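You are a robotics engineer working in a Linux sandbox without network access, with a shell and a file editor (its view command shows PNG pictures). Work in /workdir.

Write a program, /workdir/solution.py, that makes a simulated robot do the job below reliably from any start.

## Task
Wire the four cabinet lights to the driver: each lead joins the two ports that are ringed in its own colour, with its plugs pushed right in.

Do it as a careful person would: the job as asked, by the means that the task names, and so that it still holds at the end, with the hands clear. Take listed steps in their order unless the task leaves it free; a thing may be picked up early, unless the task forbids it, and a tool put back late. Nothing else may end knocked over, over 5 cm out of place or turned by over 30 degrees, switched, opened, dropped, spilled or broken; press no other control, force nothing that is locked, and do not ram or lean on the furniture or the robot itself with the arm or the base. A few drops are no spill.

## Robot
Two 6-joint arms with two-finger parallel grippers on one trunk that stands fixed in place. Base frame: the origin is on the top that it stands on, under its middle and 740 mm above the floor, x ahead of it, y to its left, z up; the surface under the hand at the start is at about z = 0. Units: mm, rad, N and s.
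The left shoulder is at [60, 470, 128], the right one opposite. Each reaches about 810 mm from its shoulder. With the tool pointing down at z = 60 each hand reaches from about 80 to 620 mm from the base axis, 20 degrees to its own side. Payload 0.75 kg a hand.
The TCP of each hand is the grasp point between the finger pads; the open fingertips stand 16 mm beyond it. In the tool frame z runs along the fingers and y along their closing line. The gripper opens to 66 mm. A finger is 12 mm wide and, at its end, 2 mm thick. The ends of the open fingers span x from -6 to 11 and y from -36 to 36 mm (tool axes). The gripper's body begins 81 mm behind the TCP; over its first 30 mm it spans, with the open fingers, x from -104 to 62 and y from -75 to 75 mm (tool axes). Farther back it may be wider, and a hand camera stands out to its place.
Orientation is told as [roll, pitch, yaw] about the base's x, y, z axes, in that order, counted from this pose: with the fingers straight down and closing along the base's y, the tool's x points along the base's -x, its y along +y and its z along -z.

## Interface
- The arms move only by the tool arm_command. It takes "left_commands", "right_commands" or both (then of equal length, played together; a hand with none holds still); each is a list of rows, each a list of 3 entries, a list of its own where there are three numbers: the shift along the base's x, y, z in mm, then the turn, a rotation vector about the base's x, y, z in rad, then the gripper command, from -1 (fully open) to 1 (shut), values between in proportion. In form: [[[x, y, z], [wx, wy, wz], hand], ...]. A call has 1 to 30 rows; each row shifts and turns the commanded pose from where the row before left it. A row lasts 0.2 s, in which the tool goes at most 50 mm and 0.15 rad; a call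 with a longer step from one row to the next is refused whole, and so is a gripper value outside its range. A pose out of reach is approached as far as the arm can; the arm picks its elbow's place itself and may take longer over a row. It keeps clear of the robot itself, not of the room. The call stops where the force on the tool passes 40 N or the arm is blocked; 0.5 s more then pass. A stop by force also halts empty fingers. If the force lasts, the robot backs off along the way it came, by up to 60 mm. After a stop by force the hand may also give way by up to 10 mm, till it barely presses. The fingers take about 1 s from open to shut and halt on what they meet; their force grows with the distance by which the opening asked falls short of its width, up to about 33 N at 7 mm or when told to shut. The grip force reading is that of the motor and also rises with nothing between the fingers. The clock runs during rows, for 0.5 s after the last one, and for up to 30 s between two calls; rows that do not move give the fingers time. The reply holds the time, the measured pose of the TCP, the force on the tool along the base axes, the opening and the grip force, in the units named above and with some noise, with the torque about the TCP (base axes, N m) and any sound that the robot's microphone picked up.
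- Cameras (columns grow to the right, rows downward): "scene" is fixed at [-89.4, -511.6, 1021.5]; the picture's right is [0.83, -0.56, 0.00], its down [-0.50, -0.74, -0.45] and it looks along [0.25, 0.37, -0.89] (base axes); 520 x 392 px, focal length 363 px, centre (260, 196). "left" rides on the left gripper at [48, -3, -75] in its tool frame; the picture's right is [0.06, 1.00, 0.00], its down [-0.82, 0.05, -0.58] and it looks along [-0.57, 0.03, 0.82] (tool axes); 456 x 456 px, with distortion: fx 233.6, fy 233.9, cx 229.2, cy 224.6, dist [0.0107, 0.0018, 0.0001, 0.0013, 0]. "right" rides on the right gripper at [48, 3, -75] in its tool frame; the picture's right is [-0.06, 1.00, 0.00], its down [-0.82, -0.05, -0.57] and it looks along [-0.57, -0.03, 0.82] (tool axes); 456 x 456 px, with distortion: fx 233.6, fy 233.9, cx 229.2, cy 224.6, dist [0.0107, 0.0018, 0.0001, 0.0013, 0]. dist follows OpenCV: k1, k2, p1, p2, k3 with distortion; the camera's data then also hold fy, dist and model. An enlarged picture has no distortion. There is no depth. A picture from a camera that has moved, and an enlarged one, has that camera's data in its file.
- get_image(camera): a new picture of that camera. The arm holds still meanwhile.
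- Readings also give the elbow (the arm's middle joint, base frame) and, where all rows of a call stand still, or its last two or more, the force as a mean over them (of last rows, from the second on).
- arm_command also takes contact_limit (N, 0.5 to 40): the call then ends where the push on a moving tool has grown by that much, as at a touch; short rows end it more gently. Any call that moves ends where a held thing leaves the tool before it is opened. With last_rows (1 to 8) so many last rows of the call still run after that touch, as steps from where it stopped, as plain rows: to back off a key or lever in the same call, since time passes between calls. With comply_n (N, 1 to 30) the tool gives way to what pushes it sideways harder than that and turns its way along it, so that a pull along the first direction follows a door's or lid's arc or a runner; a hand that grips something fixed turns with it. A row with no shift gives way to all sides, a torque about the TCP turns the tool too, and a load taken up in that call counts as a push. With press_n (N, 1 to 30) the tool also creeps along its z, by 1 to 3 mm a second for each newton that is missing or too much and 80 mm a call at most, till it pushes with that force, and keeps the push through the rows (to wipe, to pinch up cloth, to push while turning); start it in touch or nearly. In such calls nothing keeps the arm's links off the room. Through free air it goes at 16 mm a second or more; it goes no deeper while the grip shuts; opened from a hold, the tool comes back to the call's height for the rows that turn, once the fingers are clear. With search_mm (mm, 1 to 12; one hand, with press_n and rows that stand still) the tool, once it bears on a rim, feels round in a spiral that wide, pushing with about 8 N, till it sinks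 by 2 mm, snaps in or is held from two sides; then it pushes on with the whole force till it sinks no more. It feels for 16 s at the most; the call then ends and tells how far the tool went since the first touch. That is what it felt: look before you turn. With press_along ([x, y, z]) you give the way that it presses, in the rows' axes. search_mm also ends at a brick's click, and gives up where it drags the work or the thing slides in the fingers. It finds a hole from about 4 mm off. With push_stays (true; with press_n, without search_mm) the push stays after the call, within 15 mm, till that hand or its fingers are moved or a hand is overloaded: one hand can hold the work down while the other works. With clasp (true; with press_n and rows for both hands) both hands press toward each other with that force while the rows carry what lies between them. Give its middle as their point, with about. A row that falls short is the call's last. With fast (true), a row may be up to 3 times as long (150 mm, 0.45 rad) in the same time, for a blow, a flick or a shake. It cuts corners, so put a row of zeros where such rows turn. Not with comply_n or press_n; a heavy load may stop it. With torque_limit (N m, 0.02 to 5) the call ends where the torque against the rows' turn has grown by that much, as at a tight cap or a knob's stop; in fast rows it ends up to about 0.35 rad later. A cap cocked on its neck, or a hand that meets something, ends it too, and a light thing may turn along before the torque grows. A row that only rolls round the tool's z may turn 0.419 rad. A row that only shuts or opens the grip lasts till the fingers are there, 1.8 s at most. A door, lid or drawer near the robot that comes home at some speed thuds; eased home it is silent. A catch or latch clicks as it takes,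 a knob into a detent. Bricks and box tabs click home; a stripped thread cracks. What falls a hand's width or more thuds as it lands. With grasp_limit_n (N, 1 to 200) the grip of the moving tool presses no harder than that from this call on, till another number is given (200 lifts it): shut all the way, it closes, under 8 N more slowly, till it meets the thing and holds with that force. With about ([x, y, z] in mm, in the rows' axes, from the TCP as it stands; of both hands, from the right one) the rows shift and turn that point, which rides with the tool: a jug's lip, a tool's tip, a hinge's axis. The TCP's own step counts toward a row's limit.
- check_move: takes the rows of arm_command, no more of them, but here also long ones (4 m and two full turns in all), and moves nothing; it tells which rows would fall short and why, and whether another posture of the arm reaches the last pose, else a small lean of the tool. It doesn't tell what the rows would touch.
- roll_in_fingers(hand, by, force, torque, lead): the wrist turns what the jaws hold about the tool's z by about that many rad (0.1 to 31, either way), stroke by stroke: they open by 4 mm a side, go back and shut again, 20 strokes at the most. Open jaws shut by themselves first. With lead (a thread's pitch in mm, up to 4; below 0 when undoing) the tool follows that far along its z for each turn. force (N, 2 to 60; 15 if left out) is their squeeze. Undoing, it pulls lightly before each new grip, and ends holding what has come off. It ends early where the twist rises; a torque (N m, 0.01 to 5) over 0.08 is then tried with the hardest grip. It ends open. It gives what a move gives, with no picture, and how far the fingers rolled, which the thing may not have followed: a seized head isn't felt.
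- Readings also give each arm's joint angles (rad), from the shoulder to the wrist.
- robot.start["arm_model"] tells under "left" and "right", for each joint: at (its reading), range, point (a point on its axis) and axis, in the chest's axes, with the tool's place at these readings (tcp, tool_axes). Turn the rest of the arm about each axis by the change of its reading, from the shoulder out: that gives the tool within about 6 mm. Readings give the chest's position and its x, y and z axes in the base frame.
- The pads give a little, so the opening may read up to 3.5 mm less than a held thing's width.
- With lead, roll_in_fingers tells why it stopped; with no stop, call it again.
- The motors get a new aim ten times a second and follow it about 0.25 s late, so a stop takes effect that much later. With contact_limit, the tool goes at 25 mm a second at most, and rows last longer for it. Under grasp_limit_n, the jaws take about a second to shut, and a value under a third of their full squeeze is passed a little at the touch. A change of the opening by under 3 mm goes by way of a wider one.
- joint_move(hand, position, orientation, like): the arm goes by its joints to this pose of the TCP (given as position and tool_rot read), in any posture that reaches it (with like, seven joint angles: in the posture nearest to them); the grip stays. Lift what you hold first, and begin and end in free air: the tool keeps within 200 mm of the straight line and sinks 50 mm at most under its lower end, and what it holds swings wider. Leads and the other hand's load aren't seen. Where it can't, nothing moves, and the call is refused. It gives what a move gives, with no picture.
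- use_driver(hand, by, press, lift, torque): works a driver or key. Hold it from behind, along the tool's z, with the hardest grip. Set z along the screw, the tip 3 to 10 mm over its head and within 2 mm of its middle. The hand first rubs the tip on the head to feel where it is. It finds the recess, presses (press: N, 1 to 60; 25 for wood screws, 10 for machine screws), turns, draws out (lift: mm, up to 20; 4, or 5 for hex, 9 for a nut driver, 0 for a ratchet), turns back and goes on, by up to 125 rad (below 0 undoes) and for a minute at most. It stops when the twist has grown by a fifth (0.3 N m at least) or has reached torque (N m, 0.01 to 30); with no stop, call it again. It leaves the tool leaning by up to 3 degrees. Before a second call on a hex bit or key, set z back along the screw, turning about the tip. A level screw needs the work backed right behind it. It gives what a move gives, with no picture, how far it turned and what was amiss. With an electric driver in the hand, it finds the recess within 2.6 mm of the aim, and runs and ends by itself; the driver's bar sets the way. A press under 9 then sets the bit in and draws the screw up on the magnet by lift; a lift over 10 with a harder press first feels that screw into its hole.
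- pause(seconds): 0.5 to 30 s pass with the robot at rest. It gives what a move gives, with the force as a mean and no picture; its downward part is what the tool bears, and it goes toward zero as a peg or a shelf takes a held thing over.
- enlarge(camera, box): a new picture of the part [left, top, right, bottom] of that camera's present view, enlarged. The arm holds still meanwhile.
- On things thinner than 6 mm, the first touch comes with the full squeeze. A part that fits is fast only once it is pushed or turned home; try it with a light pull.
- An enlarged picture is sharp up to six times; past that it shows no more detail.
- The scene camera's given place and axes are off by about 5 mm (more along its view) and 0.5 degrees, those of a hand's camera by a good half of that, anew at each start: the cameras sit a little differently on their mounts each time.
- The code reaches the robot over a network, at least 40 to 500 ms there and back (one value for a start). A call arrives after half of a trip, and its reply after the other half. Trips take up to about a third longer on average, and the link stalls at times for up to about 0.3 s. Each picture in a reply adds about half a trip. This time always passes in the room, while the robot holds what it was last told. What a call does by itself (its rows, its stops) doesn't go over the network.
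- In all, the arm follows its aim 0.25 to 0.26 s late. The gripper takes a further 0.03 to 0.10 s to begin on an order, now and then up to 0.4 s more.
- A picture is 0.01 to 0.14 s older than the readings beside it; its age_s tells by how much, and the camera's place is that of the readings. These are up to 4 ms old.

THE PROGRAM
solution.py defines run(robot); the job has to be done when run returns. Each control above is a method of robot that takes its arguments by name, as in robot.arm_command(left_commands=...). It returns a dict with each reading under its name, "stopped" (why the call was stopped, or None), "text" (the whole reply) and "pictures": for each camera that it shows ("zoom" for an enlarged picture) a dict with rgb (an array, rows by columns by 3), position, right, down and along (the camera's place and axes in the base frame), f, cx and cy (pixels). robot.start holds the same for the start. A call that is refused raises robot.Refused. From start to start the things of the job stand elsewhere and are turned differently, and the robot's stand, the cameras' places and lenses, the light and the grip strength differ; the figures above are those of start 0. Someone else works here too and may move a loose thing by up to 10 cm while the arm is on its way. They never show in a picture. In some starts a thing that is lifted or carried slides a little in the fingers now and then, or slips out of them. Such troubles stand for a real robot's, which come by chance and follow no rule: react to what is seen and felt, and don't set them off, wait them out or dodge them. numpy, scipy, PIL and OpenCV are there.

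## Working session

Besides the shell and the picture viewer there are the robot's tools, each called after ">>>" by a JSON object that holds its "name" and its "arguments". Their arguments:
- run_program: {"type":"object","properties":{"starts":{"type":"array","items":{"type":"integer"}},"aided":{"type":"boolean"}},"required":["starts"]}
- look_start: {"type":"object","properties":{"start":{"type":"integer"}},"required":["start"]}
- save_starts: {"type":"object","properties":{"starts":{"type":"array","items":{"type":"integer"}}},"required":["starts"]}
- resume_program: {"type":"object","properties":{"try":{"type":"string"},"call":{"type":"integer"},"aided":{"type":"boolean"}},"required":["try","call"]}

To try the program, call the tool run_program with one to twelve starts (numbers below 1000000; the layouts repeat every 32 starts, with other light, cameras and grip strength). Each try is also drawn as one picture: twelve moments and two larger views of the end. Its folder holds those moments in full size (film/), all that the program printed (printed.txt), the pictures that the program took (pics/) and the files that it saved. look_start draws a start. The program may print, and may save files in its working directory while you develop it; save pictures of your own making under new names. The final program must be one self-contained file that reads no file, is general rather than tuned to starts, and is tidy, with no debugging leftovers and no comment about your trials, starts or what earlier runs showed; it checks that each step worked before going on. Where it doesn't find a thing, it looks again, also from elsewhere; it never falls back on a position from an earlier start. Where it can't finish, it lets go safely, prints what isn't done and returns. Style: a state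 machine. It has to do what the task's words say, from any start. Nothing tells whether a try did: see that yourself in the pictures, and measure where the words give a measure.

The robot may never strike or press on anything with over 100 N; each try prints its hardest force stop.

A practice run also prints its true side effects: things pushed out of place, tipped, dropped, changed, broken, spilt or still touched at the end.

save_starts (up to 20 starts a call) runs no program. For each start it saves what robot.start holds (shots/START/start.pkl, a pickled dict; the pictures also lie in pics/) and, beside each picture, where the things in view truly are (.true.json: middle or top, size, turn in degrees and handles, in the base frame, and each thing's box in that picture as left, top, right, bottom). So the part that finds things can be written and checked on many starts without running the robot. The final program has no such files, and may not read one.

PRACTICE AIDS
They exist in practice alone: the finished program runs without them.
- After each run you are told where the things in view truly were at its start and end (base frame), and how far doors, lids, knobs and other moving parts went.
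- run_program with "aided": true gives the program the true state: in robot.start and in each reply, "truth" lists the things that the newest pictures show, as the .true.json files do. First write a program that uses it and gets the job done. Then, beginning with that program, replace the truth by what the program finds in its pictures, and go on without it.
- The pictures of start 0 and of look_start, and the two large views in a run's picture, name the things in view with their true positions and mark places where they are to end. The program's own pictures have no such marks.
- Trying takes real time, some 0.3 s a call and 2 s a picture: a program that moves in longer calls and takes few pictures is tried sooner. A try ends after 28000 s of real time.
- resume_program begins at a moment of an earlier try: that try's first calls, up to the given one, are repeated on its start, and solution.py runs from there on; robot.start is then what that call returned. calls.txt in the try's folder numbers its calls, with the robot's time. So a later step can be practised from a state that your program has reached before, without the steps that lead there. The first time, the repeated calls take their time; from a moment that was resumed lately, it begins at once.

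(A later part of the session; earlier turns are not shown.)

```bash
cd /workdir; sed -n 1,360p src/p4_job.py
```

```text
# ---------------------------------------------------------------- the job

PLUGGING_FORCE = 22.0
RETREAT = 45.0     # how far the fingers draw back from a plug that they have let go
MOST_STEPS = 320


class Wiring:
    """A state machine: each state is a method that does one step, checks it and gives the next."""

    def __init__(self, robot):
        self.robot = robot
        self.sounds = []
        self.arms = [Arm(robot, side, self.sounds) for side in ("left", "right")]
        self.room = Room()
        self.last_seen, self.worker = {}, {}     # for each lead, where it lay and which arm is to take it
        self.gaps, self.pushes = {}, Counter()   # for each port, the gap at its plug's foot and the pushes to close it
        self.colour = self.index = self.port = self.azimuth = self.hold = self.held = None
        self.plugs, self.tried_holds, self.tried_places, self.tried_azimuths = [], [], [], []
        self.misses = self.sweeps = 0

    def run(self):
        state, steps = self.start, 0
        while state:
            try:
                state = state()
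            except (Trouble, self.robot.Refused) as trouble:
                print("Setback:", trouble)
                self.misses += 1
                state = self.recover
            steps += 1
            if steps > MOST_STEPS and state not in (None, self.release):
                state = self.finish

    # helpers: the leads

    @property
    def colours(self):
        return self.room.panel.colours if self.room.panel else None

    def ports_of(self, colour):
        return [i for i, c in enumerate(self.colours) if c == colour]

    def owner(self, colour):
        """The arm on whose side a lead's ports are."""
        panel = self.room.panel
        return self.arms[int(panel.place(PORTS[self.ports_of(colour)]).mean(0)[1] < panel.origin[1])]

    def other_arm(self):
        return self.arms[1 - self.arms.index(self.arm)]

    def hand_over(self):
        self.worker[self.colour] = self.other_arm()

    def anchor(self):
        """Where the present lead's seated end is, if it has one."""
        seated = [i for i in self.ports_of(self.colour) if i in self.room.seated]
        return self.room.panel.port(seated[0]) if seated else None

    def tether(self):
        """The same, while the hand holds the lead's other end."""
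        return self.anchor() if self.held else None

    def proud(self):
        """The ports whose plugs stand too high."""
        return {i for i in self.room.seated if self.gaps.get(i, 0.0) > min(0.33 + 0.3 * self.pushes[i], 1.0)}

    # helpers: moving

    def go(self, goal, levels=(0, 150, 185, 220), then=()):
        """Move to a pose if there is a way to it, and on from there through the poses of `then`."""
        for path in self.room.routes(self.arm, goal, levels, self.tether()):
            if self.arm.can_follow(path, then):
                self.arm.follow(path)
                return True
        return False

    def park(self):
        arm = self.arm
        if not any(self.go((np.array([x, y * arm.way, 230.0]), FINGERS_DOWN), (0, 150, 230, 300))
                   for x, y in ((330, 400), (400, 330))):
            raise Trouble("the %s arm has no way to its rest" % arm.side)

    def change_to(self, arm):
        self.park()
        self.arm = arm
        arm.set_gap(FULL_GAP, 1)

    def rise(self, by):
        """Lift the hand, also where it has been pressing on something."""
        arm, goal = self.arm, self.arm.pos[2] + by
        for _ in range(4):
            if arm.pos[2] < goal - 5:
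                arm.shift(UP * (goal - arm.pos[2]))

    def touch_force(self):
        return float(np.clip(self.arm.upward_force, 2.0, 8.0)) + 5.0

    def lowest(self, touch):
        """How low the hand may be sent without pressing harder than `touch`."""
        return self.arm.pos[2] + (self.arm.upward_force - touch) / STIFFNESS

    def lower_to_touch(self, most):
        arm, (pos, axes), touch = self.arm, self.arm.pose, self.touch_force()
        for _ in range(int(most / 3)):
            if arm.upward_force < touch:
                arm.nudge((np.r_[pos[:2], arm.pos[2] - 3.0], axes), 3.0)

    # helpers: looking

    def look_at(self, points, distance, attempt=0, slope=0.0):
        """A picture of these points from above, or by `slope` from the side; None if the hand
        has no place to look from. Each attempt takes it from another direction."""
        arm, middle, tether = self.arm, points.mean(0), self.tether()
        now, options = arm.inverse(arm.pose), []
        hand = np.vstack(hand_points(FULL_GAP))
        for azimuth, lean, sight, side in itertools.product(rad(np.arange(0, 360, 20)), rad([0, -18, -36]) + slope,
                                                            rad([4, 28]), rad([-15, 0, 15])):
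            axes = leaning(azimuth, lean)
            ray = axes @ unit([-np.sin(sight), np.sin(side), np.cos(sight)])
            pose = (middle - ray * distance - axes @ arm.mount[0], axes)
            if arm.ease(pose) > 0.15 and pose[0][2] > 150:
                cost = (12 * (1 - arm.would_see(pose, points).mean()) + 3 * abs(angle_between(ray, -UP) - slope)
                        + 0.1 * self.room.in_arches(pose, hand) + 0.3 * norm(arm.inverse(pose) - now)
                        + 0.2 * max(self.room.span(pose, tether) - 190, 0)
                        + 1.5 * np.cos(azimuth - 2.1 * attempt) * (attempt > 0))
                options.append((cost, pose))
        for _, pose in sorted(options, key=first)[:80]:
            if self.room.clearance(arm, pose, hand) > 25 and self.go(pose):
                return arm.look()
        return None

    def spot_plugs(self, view):
        """The present lead's loose plugs in a wide picture, each checked in an enlarged one."""
        ports = self.ports_of(self.colour)
        fixed = [self.room.panel.port(i) + UP * height for i in ports
                 for height in ((0, 15, 30) if i in self.room.seated else (0,))]

        def may_be(plug):
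            sight = plug.middle - view.pos
            return all(angle_between(sight, point - view.pos) * norm(sight) > 15 for point in fixed)

        plugs, zoomed = [], []
        for guess in filter(may_be, plug_candidates(view, self.colour, 9.0, 10)):
            if len(zoomed) < 4 and all(norm(guess.middle - place) > 48 for place in zoomed):
                zoomed.append(guess.middle)
                for plug in loose_plugs(self.arm.zoom(guess.middle, 75), self.colour, (9.0, 40.0), may_be):
                    if (plug.quality > 0.72 and plug.misfit < 0.26
                            and all(norm(plug.middle - other.middle) > 11 for other in plugs)):
                        plugs.append(plug)
            if len(plugs) >= len(set(ports) - self.room.seated):
                break
        return plugs

    def see_again(self, plug, half_widths=(42, 70)):
        for half_width in half_widths:
            view = self.arm.zoom(plug.middle, half_width)
            found = loose_plugs(view, self.colour, (plug.middle[2],),
                                lambda p: norm(p.middle - plug.middle) < 0.8 * half_width, [plug])
            if found:
                plug = min(found, key=lambda p: norm(p.middle - plug.middle) + 20 * angle_between(p.axis, plug.axis))
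                self.last_seen[self.colour] = plug.middle
                return plug
        raise Trouble("the %s plug isn't where it was" % self.colour)

    def examine(self, index, near, radius):
        """Take a close picture of a port, and note whether it has its plug and how that stands."""
        colour = self.colours[index]
        view = self.arm.zoom(near.centre + UP * 12, 28 + radius)
        port = find_port(view, colour, near.centre, near.normal, radius)
        gap = port and foot_gap(view, colour, port)
        if gap is not None:
            self.gaps[index] = gap
        if gap == np.inf:
            self.room.seated.discard(index)
        return port

    def view_from_side(self, ports):
        """Examine these ports from the side, from one direction after another, till each is known."""
        panel = self.room.panel
        for attempt in range(4):
            unknown = [i for i in ports if i not in self.gaps]
            if unknown and self.look_at(panel.place(PORTS[unknown]), 270, attempt, rad(48)):
                offset, radius = np.zeros(3), 30
                for i in unknown:
                    port = self.examine(i, Port(panel.port(i) + offset, UP, 0.0), radius)
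                    if port and port.quality > 0.45:
                        offset, radius = port.centre - panel.port(i), 14

    # helpers: gripping

    def least_lean(self):
        """The hand can't lean far back over a lead that arches up to its seated end."""
        return rad(-60 if self.anchor() is None else -33)

    def holds(self, plug, choice=HOLDS, least_room=0.0):
        """The holds that the hand has room for on this plug, each with its cost."""
        options = []
        for hold in choice:
            room = self.room.grasp_room(self.arm, grasp_pose(plug, hold))
            if room > least_room and (hold.backward or hold.lean > self.least_lean()):
                tried = sum(2.0 for place, other in self.tried_holds
                            if norm(place - plug.middle) < 30 and other[:2] == hold[:2]
                            and abs(other.lean - hold.lean) < rad(10))
                options.append((hold_cost(plug, hold) + 0.15 * max(8 - room, 0) + tried, hold))
        return options

    def grasp_at(self, plug):
        """The tool pose that takes the plug as it lies now; the hand's lean is suited to that."""
        options = self.holds(plug, [hold for hold in HOLDS if hold[:2] == self.hold[:2]], -12.0)
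        if not options:
            raise Trouble("the %s plug has slid to where the hand has no room" % self.colour)
        self.hold = min(options, key=lambda option: option[0] + abs(option[1].lean - self.hold.lean) / rad(9)
                        + 0.8 * (option[1] != self.hold))[1]
        return grasp_pose(plug, self.hold)

    def check_grip(self):
        if not self.arm.holds_plug:
            raise Trouble("the %s plug isn't between the fingers" % self.colour)

    def measure_grip(self):
        """See how the plug lies in the fingers, and tell whether it can be plugged in like that."""
        arm = self.arm
        self.check_grip()
        self.held = arm.held_plug(arm.zoom(arm.in_base(self.held).at(-12), 32), self.colour, self.held)
        return self.grip_will_do()

    def grip_will_do(self):
        ahead = (self.held.face - FINGER_CORNER) @ self.held.axis
        return self.held.quality > 0.5 and 1.5 < ahead < 14 and LEAST_SLANT < self.held.slant < MOST_SLANT

    def places_to_lay(self):
        """Places on the bench for the held plug, each with the arm that could take it well there, the
        best first. A lead with a seated end stays put only if it is stretched out away from that end."""
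        now, anchor, options = self.arm.in_base(self.held), self.anchor(), []
        if anchor is None:
            places = [([x, y * self.arm.way], way) for x in range(140, 561, 60) for y in range(40, 521, 60)
                      for way in rad(np.arange(0, 360, 30))]
        else:
            places = [((anchor + reach * heading(way))[:2], way + off) for way in rad(np.arange(0, 360, 10))
                      for reach, off in ((229, 0.0), (206, 0.0), (215, 0.4), (215, -0.4))]
        hold = Hold(False, 0.0, max(-BEST_SLANT, self.least_lean() + rad(4)))
        for (xy, way), taker in itertools.product(places, {self.arm, self.owner(self.colour)}):
            plug = Plug(np.r_[xy, BODY_RADIUS], heading(way))
            if self.room.from_panel(np.array([plug.tip, plug.tail])).min() < 25:
                continue
            room = min(self.room.grasp_room(taker, grasp_pose(Plug(plug.face, heading(way + off)), hold))
                       for off in rad([-18, 0, 18]))
            cost = (0.04 * norm((plug.middle - now.middle)[:2]) + 3 * angle_between(plug.axis, now.axis)
                    - min(room, 25, 3 * room) + 40 * (taker is not self.owner(self.colour))
                    + sum(max(15 - 0.15 * norm(plug.face - tried), 0) for tried in self.tried_places))
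            if anchor is not None:
                cost += 20 * abs(wrap(way - bearing(plug.face - anchor)))
            options.append((cost, plug, taker))
        return [option[1:] for option in sorted(options, key=first)]

    def put_down(self):
        """Lay the held plug on the bench, loosen the fingers and tell how it lies."""
        arm = self.arm
        for (place, taker), lean in itertools.product(self.places_to_lay(), (self.least_lean() + rad(5), rad(-15))):
            pos, axes = laying_pose(self.held, place, lean)
            if self.room.grasp_room(arm, (pos, axes)) > 0 and self.go((pos + UP * 45, axes), (0, 100, 140, 180, 220)):
                break
        else:
            raise Trouble("there is no room to lay the %s plug down" % self.colour)
        self.tried_places.append(place.face)
        arm.nudge((pos + UP * 20, axes))
        self.lower_to_touch(39)
        plug, self.held = arm.in_base(self.held), None
        self.last_seen[self.colour], self.worker[self.colour] = plug.middle, taker
        arm.set_gap(LOOSE_GAP)
        return plug

    # helpers: plugging in

    def azimuths(self, held):
        """The sides from which the hand can work at the present port, the best first: with room
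        for it, outside the leads' arches, and unlike those that have failed."""
        arm, room, options = self.arm, self.room, []
        fingers, body = hand_points(2 * BODY_RADIUS)
        hand = np.vstack([fingers, body])
        others = sorted(room.seated - {self.index})
        anchors = [room.panel.port(i) for i in others if self.colours[i] == self.colour]
        wanted = (bearing(self.port.centre - anchors[0]) if anchors
                  else arm.way * rad(90 if PORTS[self.index, 1] < 0 else 60))
        for azimuth in arm.way * rad(np.arange(-20, 220, 10)):
            pos, axes = home = plugging_pose(held, self.port, azimuth, -PIN_LENGTH)
            over, back = self.over_port(held, azimuth), drawn_back(home, RETREAT)
            ease = min(arm.ease(pose) for pose in (home, over, back))
            free = min(room.clearance(arm, pose, body) for pose in (home, back))
            if ease < 0.1 or free < 5:
                continue
            aside = room.from_panel(pos + hand @ axes.T, room.plug_boxes(others)).min() if others else 35
            cost = (15 * abs(wrap(azimuth - wanted)) - 1.5 * min(aside, 22) - min(free, 20) - 50 * min(ease, 0.3)
                    + 0.15 * room.in_arches(home, body)
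                    + sum(20 * max(1 - abs(wrap(azimuth - tried)) / rad(25), 0) for tried in self.tried_azimuths))
            options.append((cost, azimuth))
        return [azimuth for _, azimuth in sorted(options)]

    def over_port(self, held, azimuth):
        """Where a carried plug arrives: over its port, with the camera raised for a good view of it."""
        return plugging_pose(held, self.port, azimuth, 38, max(rad(50) - held.slant, 0.0))

    def note_port(self, port):
        self.room.panel.origin += port.centre - self.room.panel.port(self.index)
        self.port = port

    def sight_port(self, radius, half_width):
        """Measure the port, and in a close picture the held plug too. A ring that isn't
        where it was expected only counts if its empty socket shows."""
        arm = self.arm
        self.check_grip()
        view = arm.zoom((arm.in_base(self.held).tail + 1.2 * self.port.centre - UP * 8) / 2.2, half_width)
        if half_width < 60:
            held = arm.held_plug(view, self.colour, self.held, steady=True)
            self.held = held if held.quality > 0.6 else self.held
        port = find_port(view, self.colour, self.port.centre, self.port.normal, radius)
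        if port and (norm(port.centre - self.port.centre) < 12 or socket_share(view, port) > 0.2):
            self.note_port(port)
            return True
        return False

    def tip_offset(self):
        """The pin's tip from the port's middle: towards the hand's side, across that, and up."""
        offset = self.arm.in_base(self.held).tip - self.port.centre
        return offset @ shortest_turn(UP, self.port.normal) @ rot_z(self.azimuth)

    def aim(self, along, height, step):
        pos, axes = plugging_pose(self.held, self.port, self.azimuth, height)
        self.arm.nudge((pos + along * heading(self.azimuth), axes), step)

    def steer(self, along, height, within):
        for _ in range(4):
            self.aim(along, height, 8.0)
            miss = self.tip_offset() - [along, 0, height]
            if (norm(miss[:2]) < within and abs(miss[2]) < 2.0) or self.arm.upward_force > 18:
                break

    def snapped(self):
        return self.sounds[-1:] == ["snap"]

    def push_home(self, start):
        """Push till the plug snaps, and a little more; then stop pressing. A load makes the soft arm creep
        aside, which tilts and jams the pin, so each short step also steers back to the line through `start`."""
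        arm, (pos, axes), down = self.arm, start, -self.port.normal
        windup, steps_left = arm.windup, 28
        try:
            while steps_left and arm.upward_force < PLUGGING_FORCE and (arm.pos - pos) @ down < PIN_LENGTH + 3:
                back = pos + (arm.pos - pos) @ down * down - arm.pos
                arm.nudge((arm.pos + 1.5 * back + np.clip(2.4 - norm(back), 0.6, 1.8) * down, axes), 5.0)
                steps_left = min(steps_left - 1, 4) if self.snapped() else steps_left - 1
            arm.relax(windup)
        except Trouble as trouble:
            print("While pushing:", trouble)

    # states
```

```bash
cd /workdir; sed -n 361,700p src/p4_job.py; cat src/p9_dev.py
```

```text
    def start(self):
        for self.arm in self.arms[::-1]:
            self.arm.set_gap(FULL_GAP, 1)
            self.park()
        return self.survey

    def survey(self):
        """Find the panel and its ports' colours, and see that the seated plugs are still there."""
        if not self.held:
            self.arm.set_gap(FULL_GAP, 1)
        ports = (self.room.panel or Panel(np.array([320.0, 0.0, 0.0]), rot_z(-np.pi / 2), None)).place(PORTS)
        for attempt, (x, y) in enumerate(((0, 0), (0, 0), (0, -90), (0, 90), (60, 0), (-60, 0))):
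            view = self.look_at(ports + [x, y, 0], 310, attempt and attempt + self.misses)
            panel = view and find_panel(view, self.colours)
            if panel:
                self.room.panel = panel
                for i in sorted(self.room.seated):
                    if may_be_empty(view, self.colours[i], panel.port(i)):
                        self.examine(i, Port(panel.port(i), panel.axes[:, 2], 0.0), 6)
                return self.carry if self.held else self.choose
        if not self.held:
            self.change_to(self.other_arm())
        raise Trouble("the panel's ports can't be made out")

    def choose(self):
        """Work from the panel's middle outward, and give every lead its first plug before any its
        second: a finished lead's loop tends to fall over the middle, and would hide the ports there."""
        jobs = []
        for colour in HUES:
            owner = self.owner(colour)
            depth = {i: -PORTS[i, 0] * np.sign(self.room.panel.axes[1, 0]) * owner.way
                     for i in self.ports_of(colour) if i not in self.room.seated}
            if depth:
                jobs.append((-len(depth), self.worker.setdefault(colour, owner) is not self.arm,
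                             -max(depth.values()), max(depth, key=depth.get)))
        if not jobs:
            return self.revisit if self.proud() else self.inspect
        index = min(jobs)[-1]
        if self.index in self.room.seated or self.index is None:
            self.index, self.colour, self.misses, self.sweeps = index, self.colours[index], 0, 0
            self.tried_holds, self.tried_places, self.tried_azimuths = [], [], []
        if self.worker[self.colour] is self.arm:
            return self.find
        self.change_to(self.worker[self.colour])
        return self.survey

    def find(self):
        """Look for a loose plug of the lead that this hand can take: where it should be, then all about."""
        arm, anchor = self.arm, self.anchor()
        likely = self.last_seen.get(self.colour, np.array([400.0, 410.0 * arm.way, 0.0]))
        if anchor is None:
            radius = 160
            places = [likely, likely] + [np.array([x, y * arm.way, 0.0]) for y in (280, 460, 80) for x in (290, 460)]
        else:
            radius = 110
            places = [anchor + reach * heading(bearing(likely - anchor) - arm.way * rad(aside))
                      for reach in (160, 110) for aside in (15, 75, -50, 135, 200)]
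        for attempt, place in enumerate(places, self.misses):
            view = self.look_at(place * [1, 1, 0] + np.vstack([circle(50, 4), circle(radius, 8)]), 310, attempt)
            if view:
                arm.learn_mount(view)
                self.plugs = self.spot_plugs(view)
                if any(self.holds(plug) for plug in self.plugs):
                    return self.approach
                if self.plugs and anchor is not None:
                    self.last_seen[self.colour] = self.plugs[0].middle
                    break
        else:
            self.gaps.pop(self.index, None)
            self.view_from_side([self.index])
            if self.gaps.get(self.index, np.inf) < np.inf:
                self.room.seated.add(self.index)
                return self.survey
        self.hand_over()
        raise Trouble("the %s hand finds no %s plug that it can take" % (arm.side, self.colour))

    def approach(self):
        """Bring the open fingers over the plug that is easiest to take."""
        options = [(cost - plug.quality, plug, hold) for plug in self.plugs for cost, hold in self.holds(plug)]
        for _, plug, self.hold in sorted(options, key=first)[:25]:
            pos, axes = grasp_pose(plug, self.hold)
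            if self.go((pos + UP * 75, axes), then=[(pos, axes)]):
                self.plugs = [self.see_again(plug, (70, 120))]
                pos, axes = self.grasp_at(self.plugs[0])
                self.arm.set_gap(PICK_GAP, 1)
                self.arm.nudge((pos + UP * 24, axes))
                return self.grasp
        self.hand_over()
        raise Trouble("no grip on the %s plug is within reach" % self.colour)

    def grasp(self):
        """Go down round the plug, shut the fingers and lift it."""
        arm, plug, touch = self.arm, self.plugs[0], self.touch_force()
        for attempt in range(6):
            self.plugs = [plug] = [self.see_again(plug)]
            goal, axes = self.grasp_at(plug)
            pos = np.r_[goal[:2], max(goal[2], self.lowest(touch)) if attempt else goal[2] + 3.5]
            off = pos - arm.pos
            if attempt and norm(off[:2]) < 1.6 and abs(off[2]) < 1.3 and norm(rotvec_of(axes @ arm.axes.T)) < 0.1:
                break
            arm.nudge((pos, axes), 6.0)
        self.tried_holds.append((plug.middle, self.hold))
        if arm.pos[2] - goal[2] > 6.0:
            return self.sweep_out
        taken = arm.in_tool(plug)
        self.held = Plug(taken.face * [1, 0, 1], taken.axis * [1, 0, 1])
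        arm.set_gap(0.0, 6)
        self.check_grip()
        self.rise(55)
        self.check_grip()
        return self.carry if not self.hold.backward and self.measure_grip() else self.lay_down

    def sweep_out(self):
        """A finger has come down on something beside the plug: slide it off that, and with
        it sweep the plug into the open."""
        arm, plug = self.arm, self.plugs[0]
        self.sweeps += 1
        if self.sweeps % 4 == 0:
            raise Trouble("the fingers can't get down round the %s plug" % self.colour)
        (start, axes), goal = arm.pose, grasp_pose(plug, self.hold)[0]
        across = unit(axes[:, 1] * [1, 1, 0])
        left, right = self.room.from_panel(plug.middle + np.outer([25, -25], across))
        way = across * np.sign(left - right + 1e-3) * (-1 if self.sweeps % 4 == 3 else 1)
        for step in range(1, 8):
            arm.nudge((np.r_[(start + 4 * step * way)[:2], max(goal[2] + 1.5, self.lowest(5.0))], axes), 4.0)
        arm.shift(-6 * way)
        self.rise(20)
        self.plugs = [Plug(plug.face + 18 * way, plug.axis)]
        return self.grasp

    def lay_down(self):
        """Put the plug down in the open to take it anew. The fingers stay low on both
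        sides of it while the hand turns, for its cable would spring it away."""
        arm, backward = self.arm, self.held.axis[0] < 0
        plug = self.put_down()
        if backward or self.worker[self.colour] is not arm:
            arm.set_gap(PICK_GAP, 1)
            self.rise(70)
            return self.survey
        self.plugs, self.hold = [plug], Hold(False, 0.0, -BEST_SLANT)
        pos, axes = self.grasp_at(plug)
        arm.nudge((pos + UP * 2, axes))
        return self.grasp

    def carry(self):
        """Bring the plug over its port, with the hand on the side that has most room. A lead's first
        plug comes in low from the panel's end, so that the other one trails on the free bench.
        The second comes in from the hand's side, which brushes cables away behind the port."""
        arm, panel = self.arm, self.room.panel
        self.port = Port(panel.port(self.index), UP, 0.0)
        levels = (100, 130, 160, 190, 220)
        outward = panel.axes[:, 0] * np.sign(PORTS[self.index, 0])
        back = -panel.axes[:, 1] * (0.2 if PORTS[self.index, 1] > 0 else 0.8)
        trailing = self.anchor() is None and norm(self.port.centre - arm.pos) > 200
        for self.azimuth in self.azimuths(self.held):
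            pos, axes = over = self.over_port(self.held, self.azimuth)
            home = plugging_pose(self.held, self.port, self.azimuth, -PIN_LENGTH)
            then = [home, drawn_back(home, RETREAT)]
            way_in = 170 * unit((outward + back) * [1, 1, 0]) + UP * 20 if trailing else 50 * heading(self.azimuth)
            beside = (pos + way_in, axes)
            arrived = (self.room.clearance(arm, beside, hand_points(0)[1]) > 20
                       and self.go(beside, levels[:3] if trailing else levels, [over] + then)
                       and self.go(over, levels[:2]))
            if arrived or self.go(over, levels, then):
                self.tried_azimuths.append(self.azimuth)
                return self.align if self.measure_grip() else self.lay_down
        return self.lay_down

    def align(self):
        """Steer the pin over the hole by what the camera sees. A push makes the tip
        creep away from the hand, so it is set a little to the hand's side."""
        self.sounds.clear()
        for aside in (18, -36, None):
            if self.sight_port(45, 90):
                break
            if aside is None:
                raise Trouble("the %s port can't be made out" % self.colour)
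            self.arm.shift(aside * heading(self.azimuth + np.pi / 2) + UP * 4)
        for _ in range(3):
            self.steer(0.5, 20, 2.0)
            if not (self.sight_port(12, 46) or self.sight_port(30, 85)):
                raise Trouble("the %s port can't be made out" % self.colour)
            if norm(self.tip_offset() - [0.5, 0, 20]) < 10:
                break
        for _ in range(3):
            if not self.grip_will_do():
                self.rise(50)
                return self.lay_down
            self.steer(0.5, 3.5, 0.8)
            self.sight_port(6, 36)
            if norm(self.tip_offset()[:2] - [0.5, 0]) < 1.3:
                break
        if self.tip_offset()[2] > 7 or norm(self.tip_offset()[:2]) > 5:
            raise Trouble("something keeps the hand from the %s port" % self.colour)
        return self.insert

    def insert(self):
        """Set the pin down and draw it lightly along till it drops into the hole.
        Failing that, lift it and set it down again farther to either side."""
        for stroke in ((0.5, -0.3, -1.0, -1.0, -1.5, -2.5), (2.2, 1.2), (-3.0, -4.0), (3.8, 3.0), (-5.0,)):
            if stroke[0] != 0.5:
                self.steer(stroke[0], 3.0, 0.8)
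            for along in stroke:
                self.aim(along, -4.0 if self.arm.upward_force < 13 else self.tip_offset()[2], 3.0)
                self.sight_port(6, 36)
                if self.snapped() or (self.tip_offset()[2] < -2.7 and norm(self.tip_offset()[:2]) < 5):
                    return self.push
        raise Trouble("the %s plug didn't find its hole" % self.colour)

    def push(self):
        """A pin that has jammed often slides on once the push has been taken off and put on anew."""
        start = self.arm.pose
        for _ in range(2):
            self.push_home(start)
            if self.snapped():
                return self.release
        raise Trouble("the %s plug didn't snap in" % self.colour)

    def release(self):
        """Let go, draw the fingers back from the plug and its cable, and see that it stands right in."""
        arm = self.arm
        self.held = None
        self.room.seated.add(self.index)
        self.gaps.pop(self.index, None)
        arm.set_gap(PICK_GAP - 3)
        arm.shift(UP * 6)
        arm.nudge(drawn_back(arm.pose, RETREAT))
        self.port = self.examine(self.index, self.port, 10) or self.port
        if 0.12 < self.gaps.get(self.index, 0.0) < np.inf and not self.pushes[self.index]:
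            return self.regrip
        arm.shift(UP * 70 - 20 * arm.axes[:, 2] * (self.room.room_aside(arm, arm.pose, hand_points(0)[1]) > 40), 25.0)
        return self.survey

    def inspect(self):
        """Look at every plug once more: a tug on its cable may have raised it since it snapped in."""
        self.gaps = {}
        for arm in (self.arm, self.other_arm()):
            if len(self.gaps) < len(PORTS):
                if arm is not self.arm:
                    self.change_to(arm)
                for side in (-1, 1):
                    self.view_from_side([i for i in sorted(self.room.seated) if PORTS[i, 0] * side > 0])
        return self.survey if len(self.room.seated - self.proud()) < len(PORTS) else self.finish

    def revisit(self):
        """Bring the open fingers to a plug that stands too high in its port."""
        self.index = min(self.proud())
        self.colour = self.colours[self.index]
        if self.arm is not self.owner(self.colour):
            self.change_to(self.owner(self.colour))
            return self.survey
        self.port = Port(self.room.panel.port(self.index), UP, 0.0)
        for self.azimuth in self.azimuths(USUAL_GRIP):
            home = plugging_pose(USUAL_GRIP, self.port, self.azimuth, -PIN_LENGTH)
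            self.arm.set_gap(PICK_GAP, 1)
            if self.go(drawn_back((home[0] + UP * 30, home[1]), RETREAT), (160, 190, 220), [home]):
                self.tried_azimuths.append(self.azimuth)
                return self.regrip
        raise Trouble("the %s port is out of reach" % self.colour)

    def regrip(self):
        """Take hold of a plug that stands too high in its port, and push it again. If pushing
        hasn't helped twice, a cable may be caught under it: pull it out and plug it in anew."""
        arm = self.arm
        for back, radius in ((RETREAT, 30), (22, 12), (0, 6), (0, 6)):
            port = self.examine(self.index, self.port, radius)
            if back == RETREAT and not port:
                raise Trouble("the %s port can't be made out" % self.colour)
            if self.index not in self.room.seated:
                return self.recover
            self.port = port or self.port
            arm.nudge(drawn_back(plugging_pose(USUAL_GRIP, self.port, self.azimuth, 4 - PIN_LENGTH), back))
        self.held = USUAL_GRIP
        arm.set_gap(0.0, 6)
        self.check_grip()
        self.sounds.clear()
        self.pushes[self.index] += 1
        if self.pushes[self.index] % 3 == 0:
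            self.room.seated.discard(self.index)
            return self.recover
        self.push_home(arm.pose)
        return self.release

    def recover(self):
        """Get clear after a setback, and take up the work from what is there now."""
        arm = self.arm
        if self.held and arm.holds_plug and self.index not in self.room.seated:
            arm.mend_posture()
            self.rise(max(105 - arm.pos[2], 0))
            if self.misses % 3 == 0 or self.held.axis[0] < 0 or not self.measure_grip():
                return self.lay_down
            return self.carry if self.port and self.port.quality else self.survey
        if self.held:
            self.last_seen[self.colour], self.held = arm.pos * [1, 1, 0], None
        if arm.gap < PICK_GAP - 7:
            arm.set_gap(PICK_GAP - 3)
        arm.mend_posture()
        self.rise(max(130 - arm.pos[2], 0))
        if self.colour and self.misses % 7 == 6:
            self.hand_over()
        return self.survey

    def finish(self):
        """Let go of whatever is held, take the hands away and tell what isn't done."""
        steps = [self.put_down] if self.held and self.arm.holds_plug and self.index not in self.room.seated else []
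        steps += [lambda: self.arm.set_gap(PICK_GAP), lambda: self.rise(max(130 - self.arm.pos[2], 0))]
        for self.arm in sorted(self.arms, key=lambda arm: arm is not self.arm):
            for step in steps + [self.park]:
                try:
                    step()
                except (Trouble, self.robot.Refused) as trouble:
                    print("While clearing the hands:", trouble)
            steps, self.held = [], None
        missing = ["%s at the %s" % (colour, "driver" if PORTS[i, 1] < 0 else "light")
                   for i, colour in enumerate(self.colours or ["a plug"] * len(PORTS))
                   if i not in self.room.seated - self.proud()]
        print("Not plugged in: " + ", ".join(missing) if missing else "All four lights are wired.")


def run(robot):
    Wiring(robot).run()


# ======== development tracing only
import builtins
def print(*a):
    with open('log.txt', 'a') as f: builtins.print(*a, file=f)
    if str(a[0]).startswith(('All four', 'Not plugged')): builtins.print(*a)
import pickle, time, functools, sys, traceback
np.set_printoptions(precision=1, suppress=True, linewidth=200)
CLOCK = [0.0, 0]
Plug.__repr__ = lambda p: 'Plug(%s brg %.0f dip %.0f q%.2f m%.2f)' % (p.face, np.degrees(bearing(p.axis)), np.degrees(p.dip), p.quality, p.misfit)
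def held_str(h): return 'held %s ang %.1f ahead %.1f q%.2f' % (h.face, np.degrees(np.arctan2(h.axis[2], h.axis[0])), (h.face - FINGER_CORNER) @ h.axis, h.quality)

def _wrap(owner, name, after=None, before=None):
    f = getattr(owner, name) if not isinstance(owner, dict) else owner[name]
    @functools.wraps(f)
    def g(*a, **k):
        if before: before(*a, **k)
        r = f(*a, **k)
        if after: after(r, *a, **k)
        return r
    if isinstance(owner, dict): owner[name] = g
    else: setattr(owner, name, g)

def _cmd(r, arm, rows, **o):
    CLOCK[0] = r['clock']
    extra = [l for l in r['text'].split('\n') if not l.startswith(('left_', 'right_', 'clock', 'chest')) and 'joints allow' not in l and 'stops so far' not in l]
    if VERBOSE or extra or o:
        print('      %s t%.0f n%d' % (arm.side[0], r['clock'], len(rows)), arm.pos, 'F', np.array(r[arm.side + '_force']), 'gap', arm.gap, 'q5 %.2f' % arm.joints[4], [e[:110] for e in extra] or '')
VERBOSE = False
_wrap(Arm, 'command', _cmd)
def _take(r, arm, pic): CLOCK[1] += 1
_wrap(Arm, 'take', _take)
for _n in 'start scout survey choose find approach grasp lay_down carry align insert push release recover finish regrip revisit sweep_out inspect'.split():
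    if hasattr(Wiring, _n):
        _wrap(Wiring, _n, before=lambda w, _n=_n: print('== %s t%.0f pic%d %s %s %s' % (_n, CLOCK[0], CLOCK[1], w.arm.side, w.colour, w.index)))
_wrap(Wiring, 'spot_plugs', lambda r, w, v: print('   spot', w.colour, r))
_wrap(Wiring, 'see_again', lambda r, w, p, *a: print('   again', r, 'tool', w.arm.pos))
_wrap(Wiring, 'measure_grip', lambda r, w: print('   grip', held_str(w.held), r))
_wrap(Arm, 'learn_mount', lambda r, a, v: print('   mount', a.mount_errors[-1:], len(a.mount_errors)))
def _off(w):
    d = w.arm.in_base(w.held).tip - w.port.centre; h = d @ w.port.normal; l = (d - h * w.port.normal) @ rot_z(w.azimuth)
    return 'off along %.1f across %.1f h %.1f' % (l[0], l[1], h)
_wrap(Wiring, 'sight_port', lambda r, w, *a: print('    port', w.port.centre, 'q%.2f' % w.port.quality, _off(w), 'az %.0f' % np.degrees(w.azimuth), held_str(w.held)))
_wrap(Wiring, 'release', before=lambda w: print('    SEATED', w.colour, _off(w)))
_wrap(Wiring, 'grasp_at', lambda r, w, p: print('    hold', w.hold.backward, np.degrees(w.hold[1:]), 'room %.0f' % w.room.grasp_room(w.arm, r)))
_wrap(globals(), 'find_panel', lambda r, *a: print('   panel', r and (r.origin, round(np.degrees(bearing(r.axes[:, 0]))), ''.join((c or '?')[0] for c in r.colours))))
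_wrap(Wiring, 'examine', lambda r, w, i, *a: print('    examine', i, 'pic%d' % CLOCK[1], r and 'q%.2f' % r.quality, '%.2f' % w.gaps[i] if i in w.gaps else None, '' if i in w.room.seated else 'EMPTY'))

def _limit(w):
    global MOST_STEPS
    if CLOCK[0] > 1500: MOST_STEPS = 0
for _n in 'recover lay_down regrip survey'.split(): _wrap(Wiring, _n, before=_limit)
_wrap(Wiring, 'put_down', lambda r, w: print('    laid', r, w.worker[w.colour].side))
def _pushed(r, arm, pose, step=12.0):
    if step == 5.0: print('      push', arm.pos, 'F', arm.upward_force, 'q5 %.2f' % arm.joints[4])
_wrap(Arm, 'nudge', _pushed)
_wrap(Wiring, 'push_home', before=lambda w, s: print('      from', s[0]))

_wrap(Arm, 'relax', lambda r, a, w: print('      relax', a.pos, 'F', a.upward_force))
_wrap(Arm, 'set_gap', lambda r, a, g, *k: g == PICK_GAP - 3 and print('      opened', a.pos, 'F', a.upward_force, a.gap))
```

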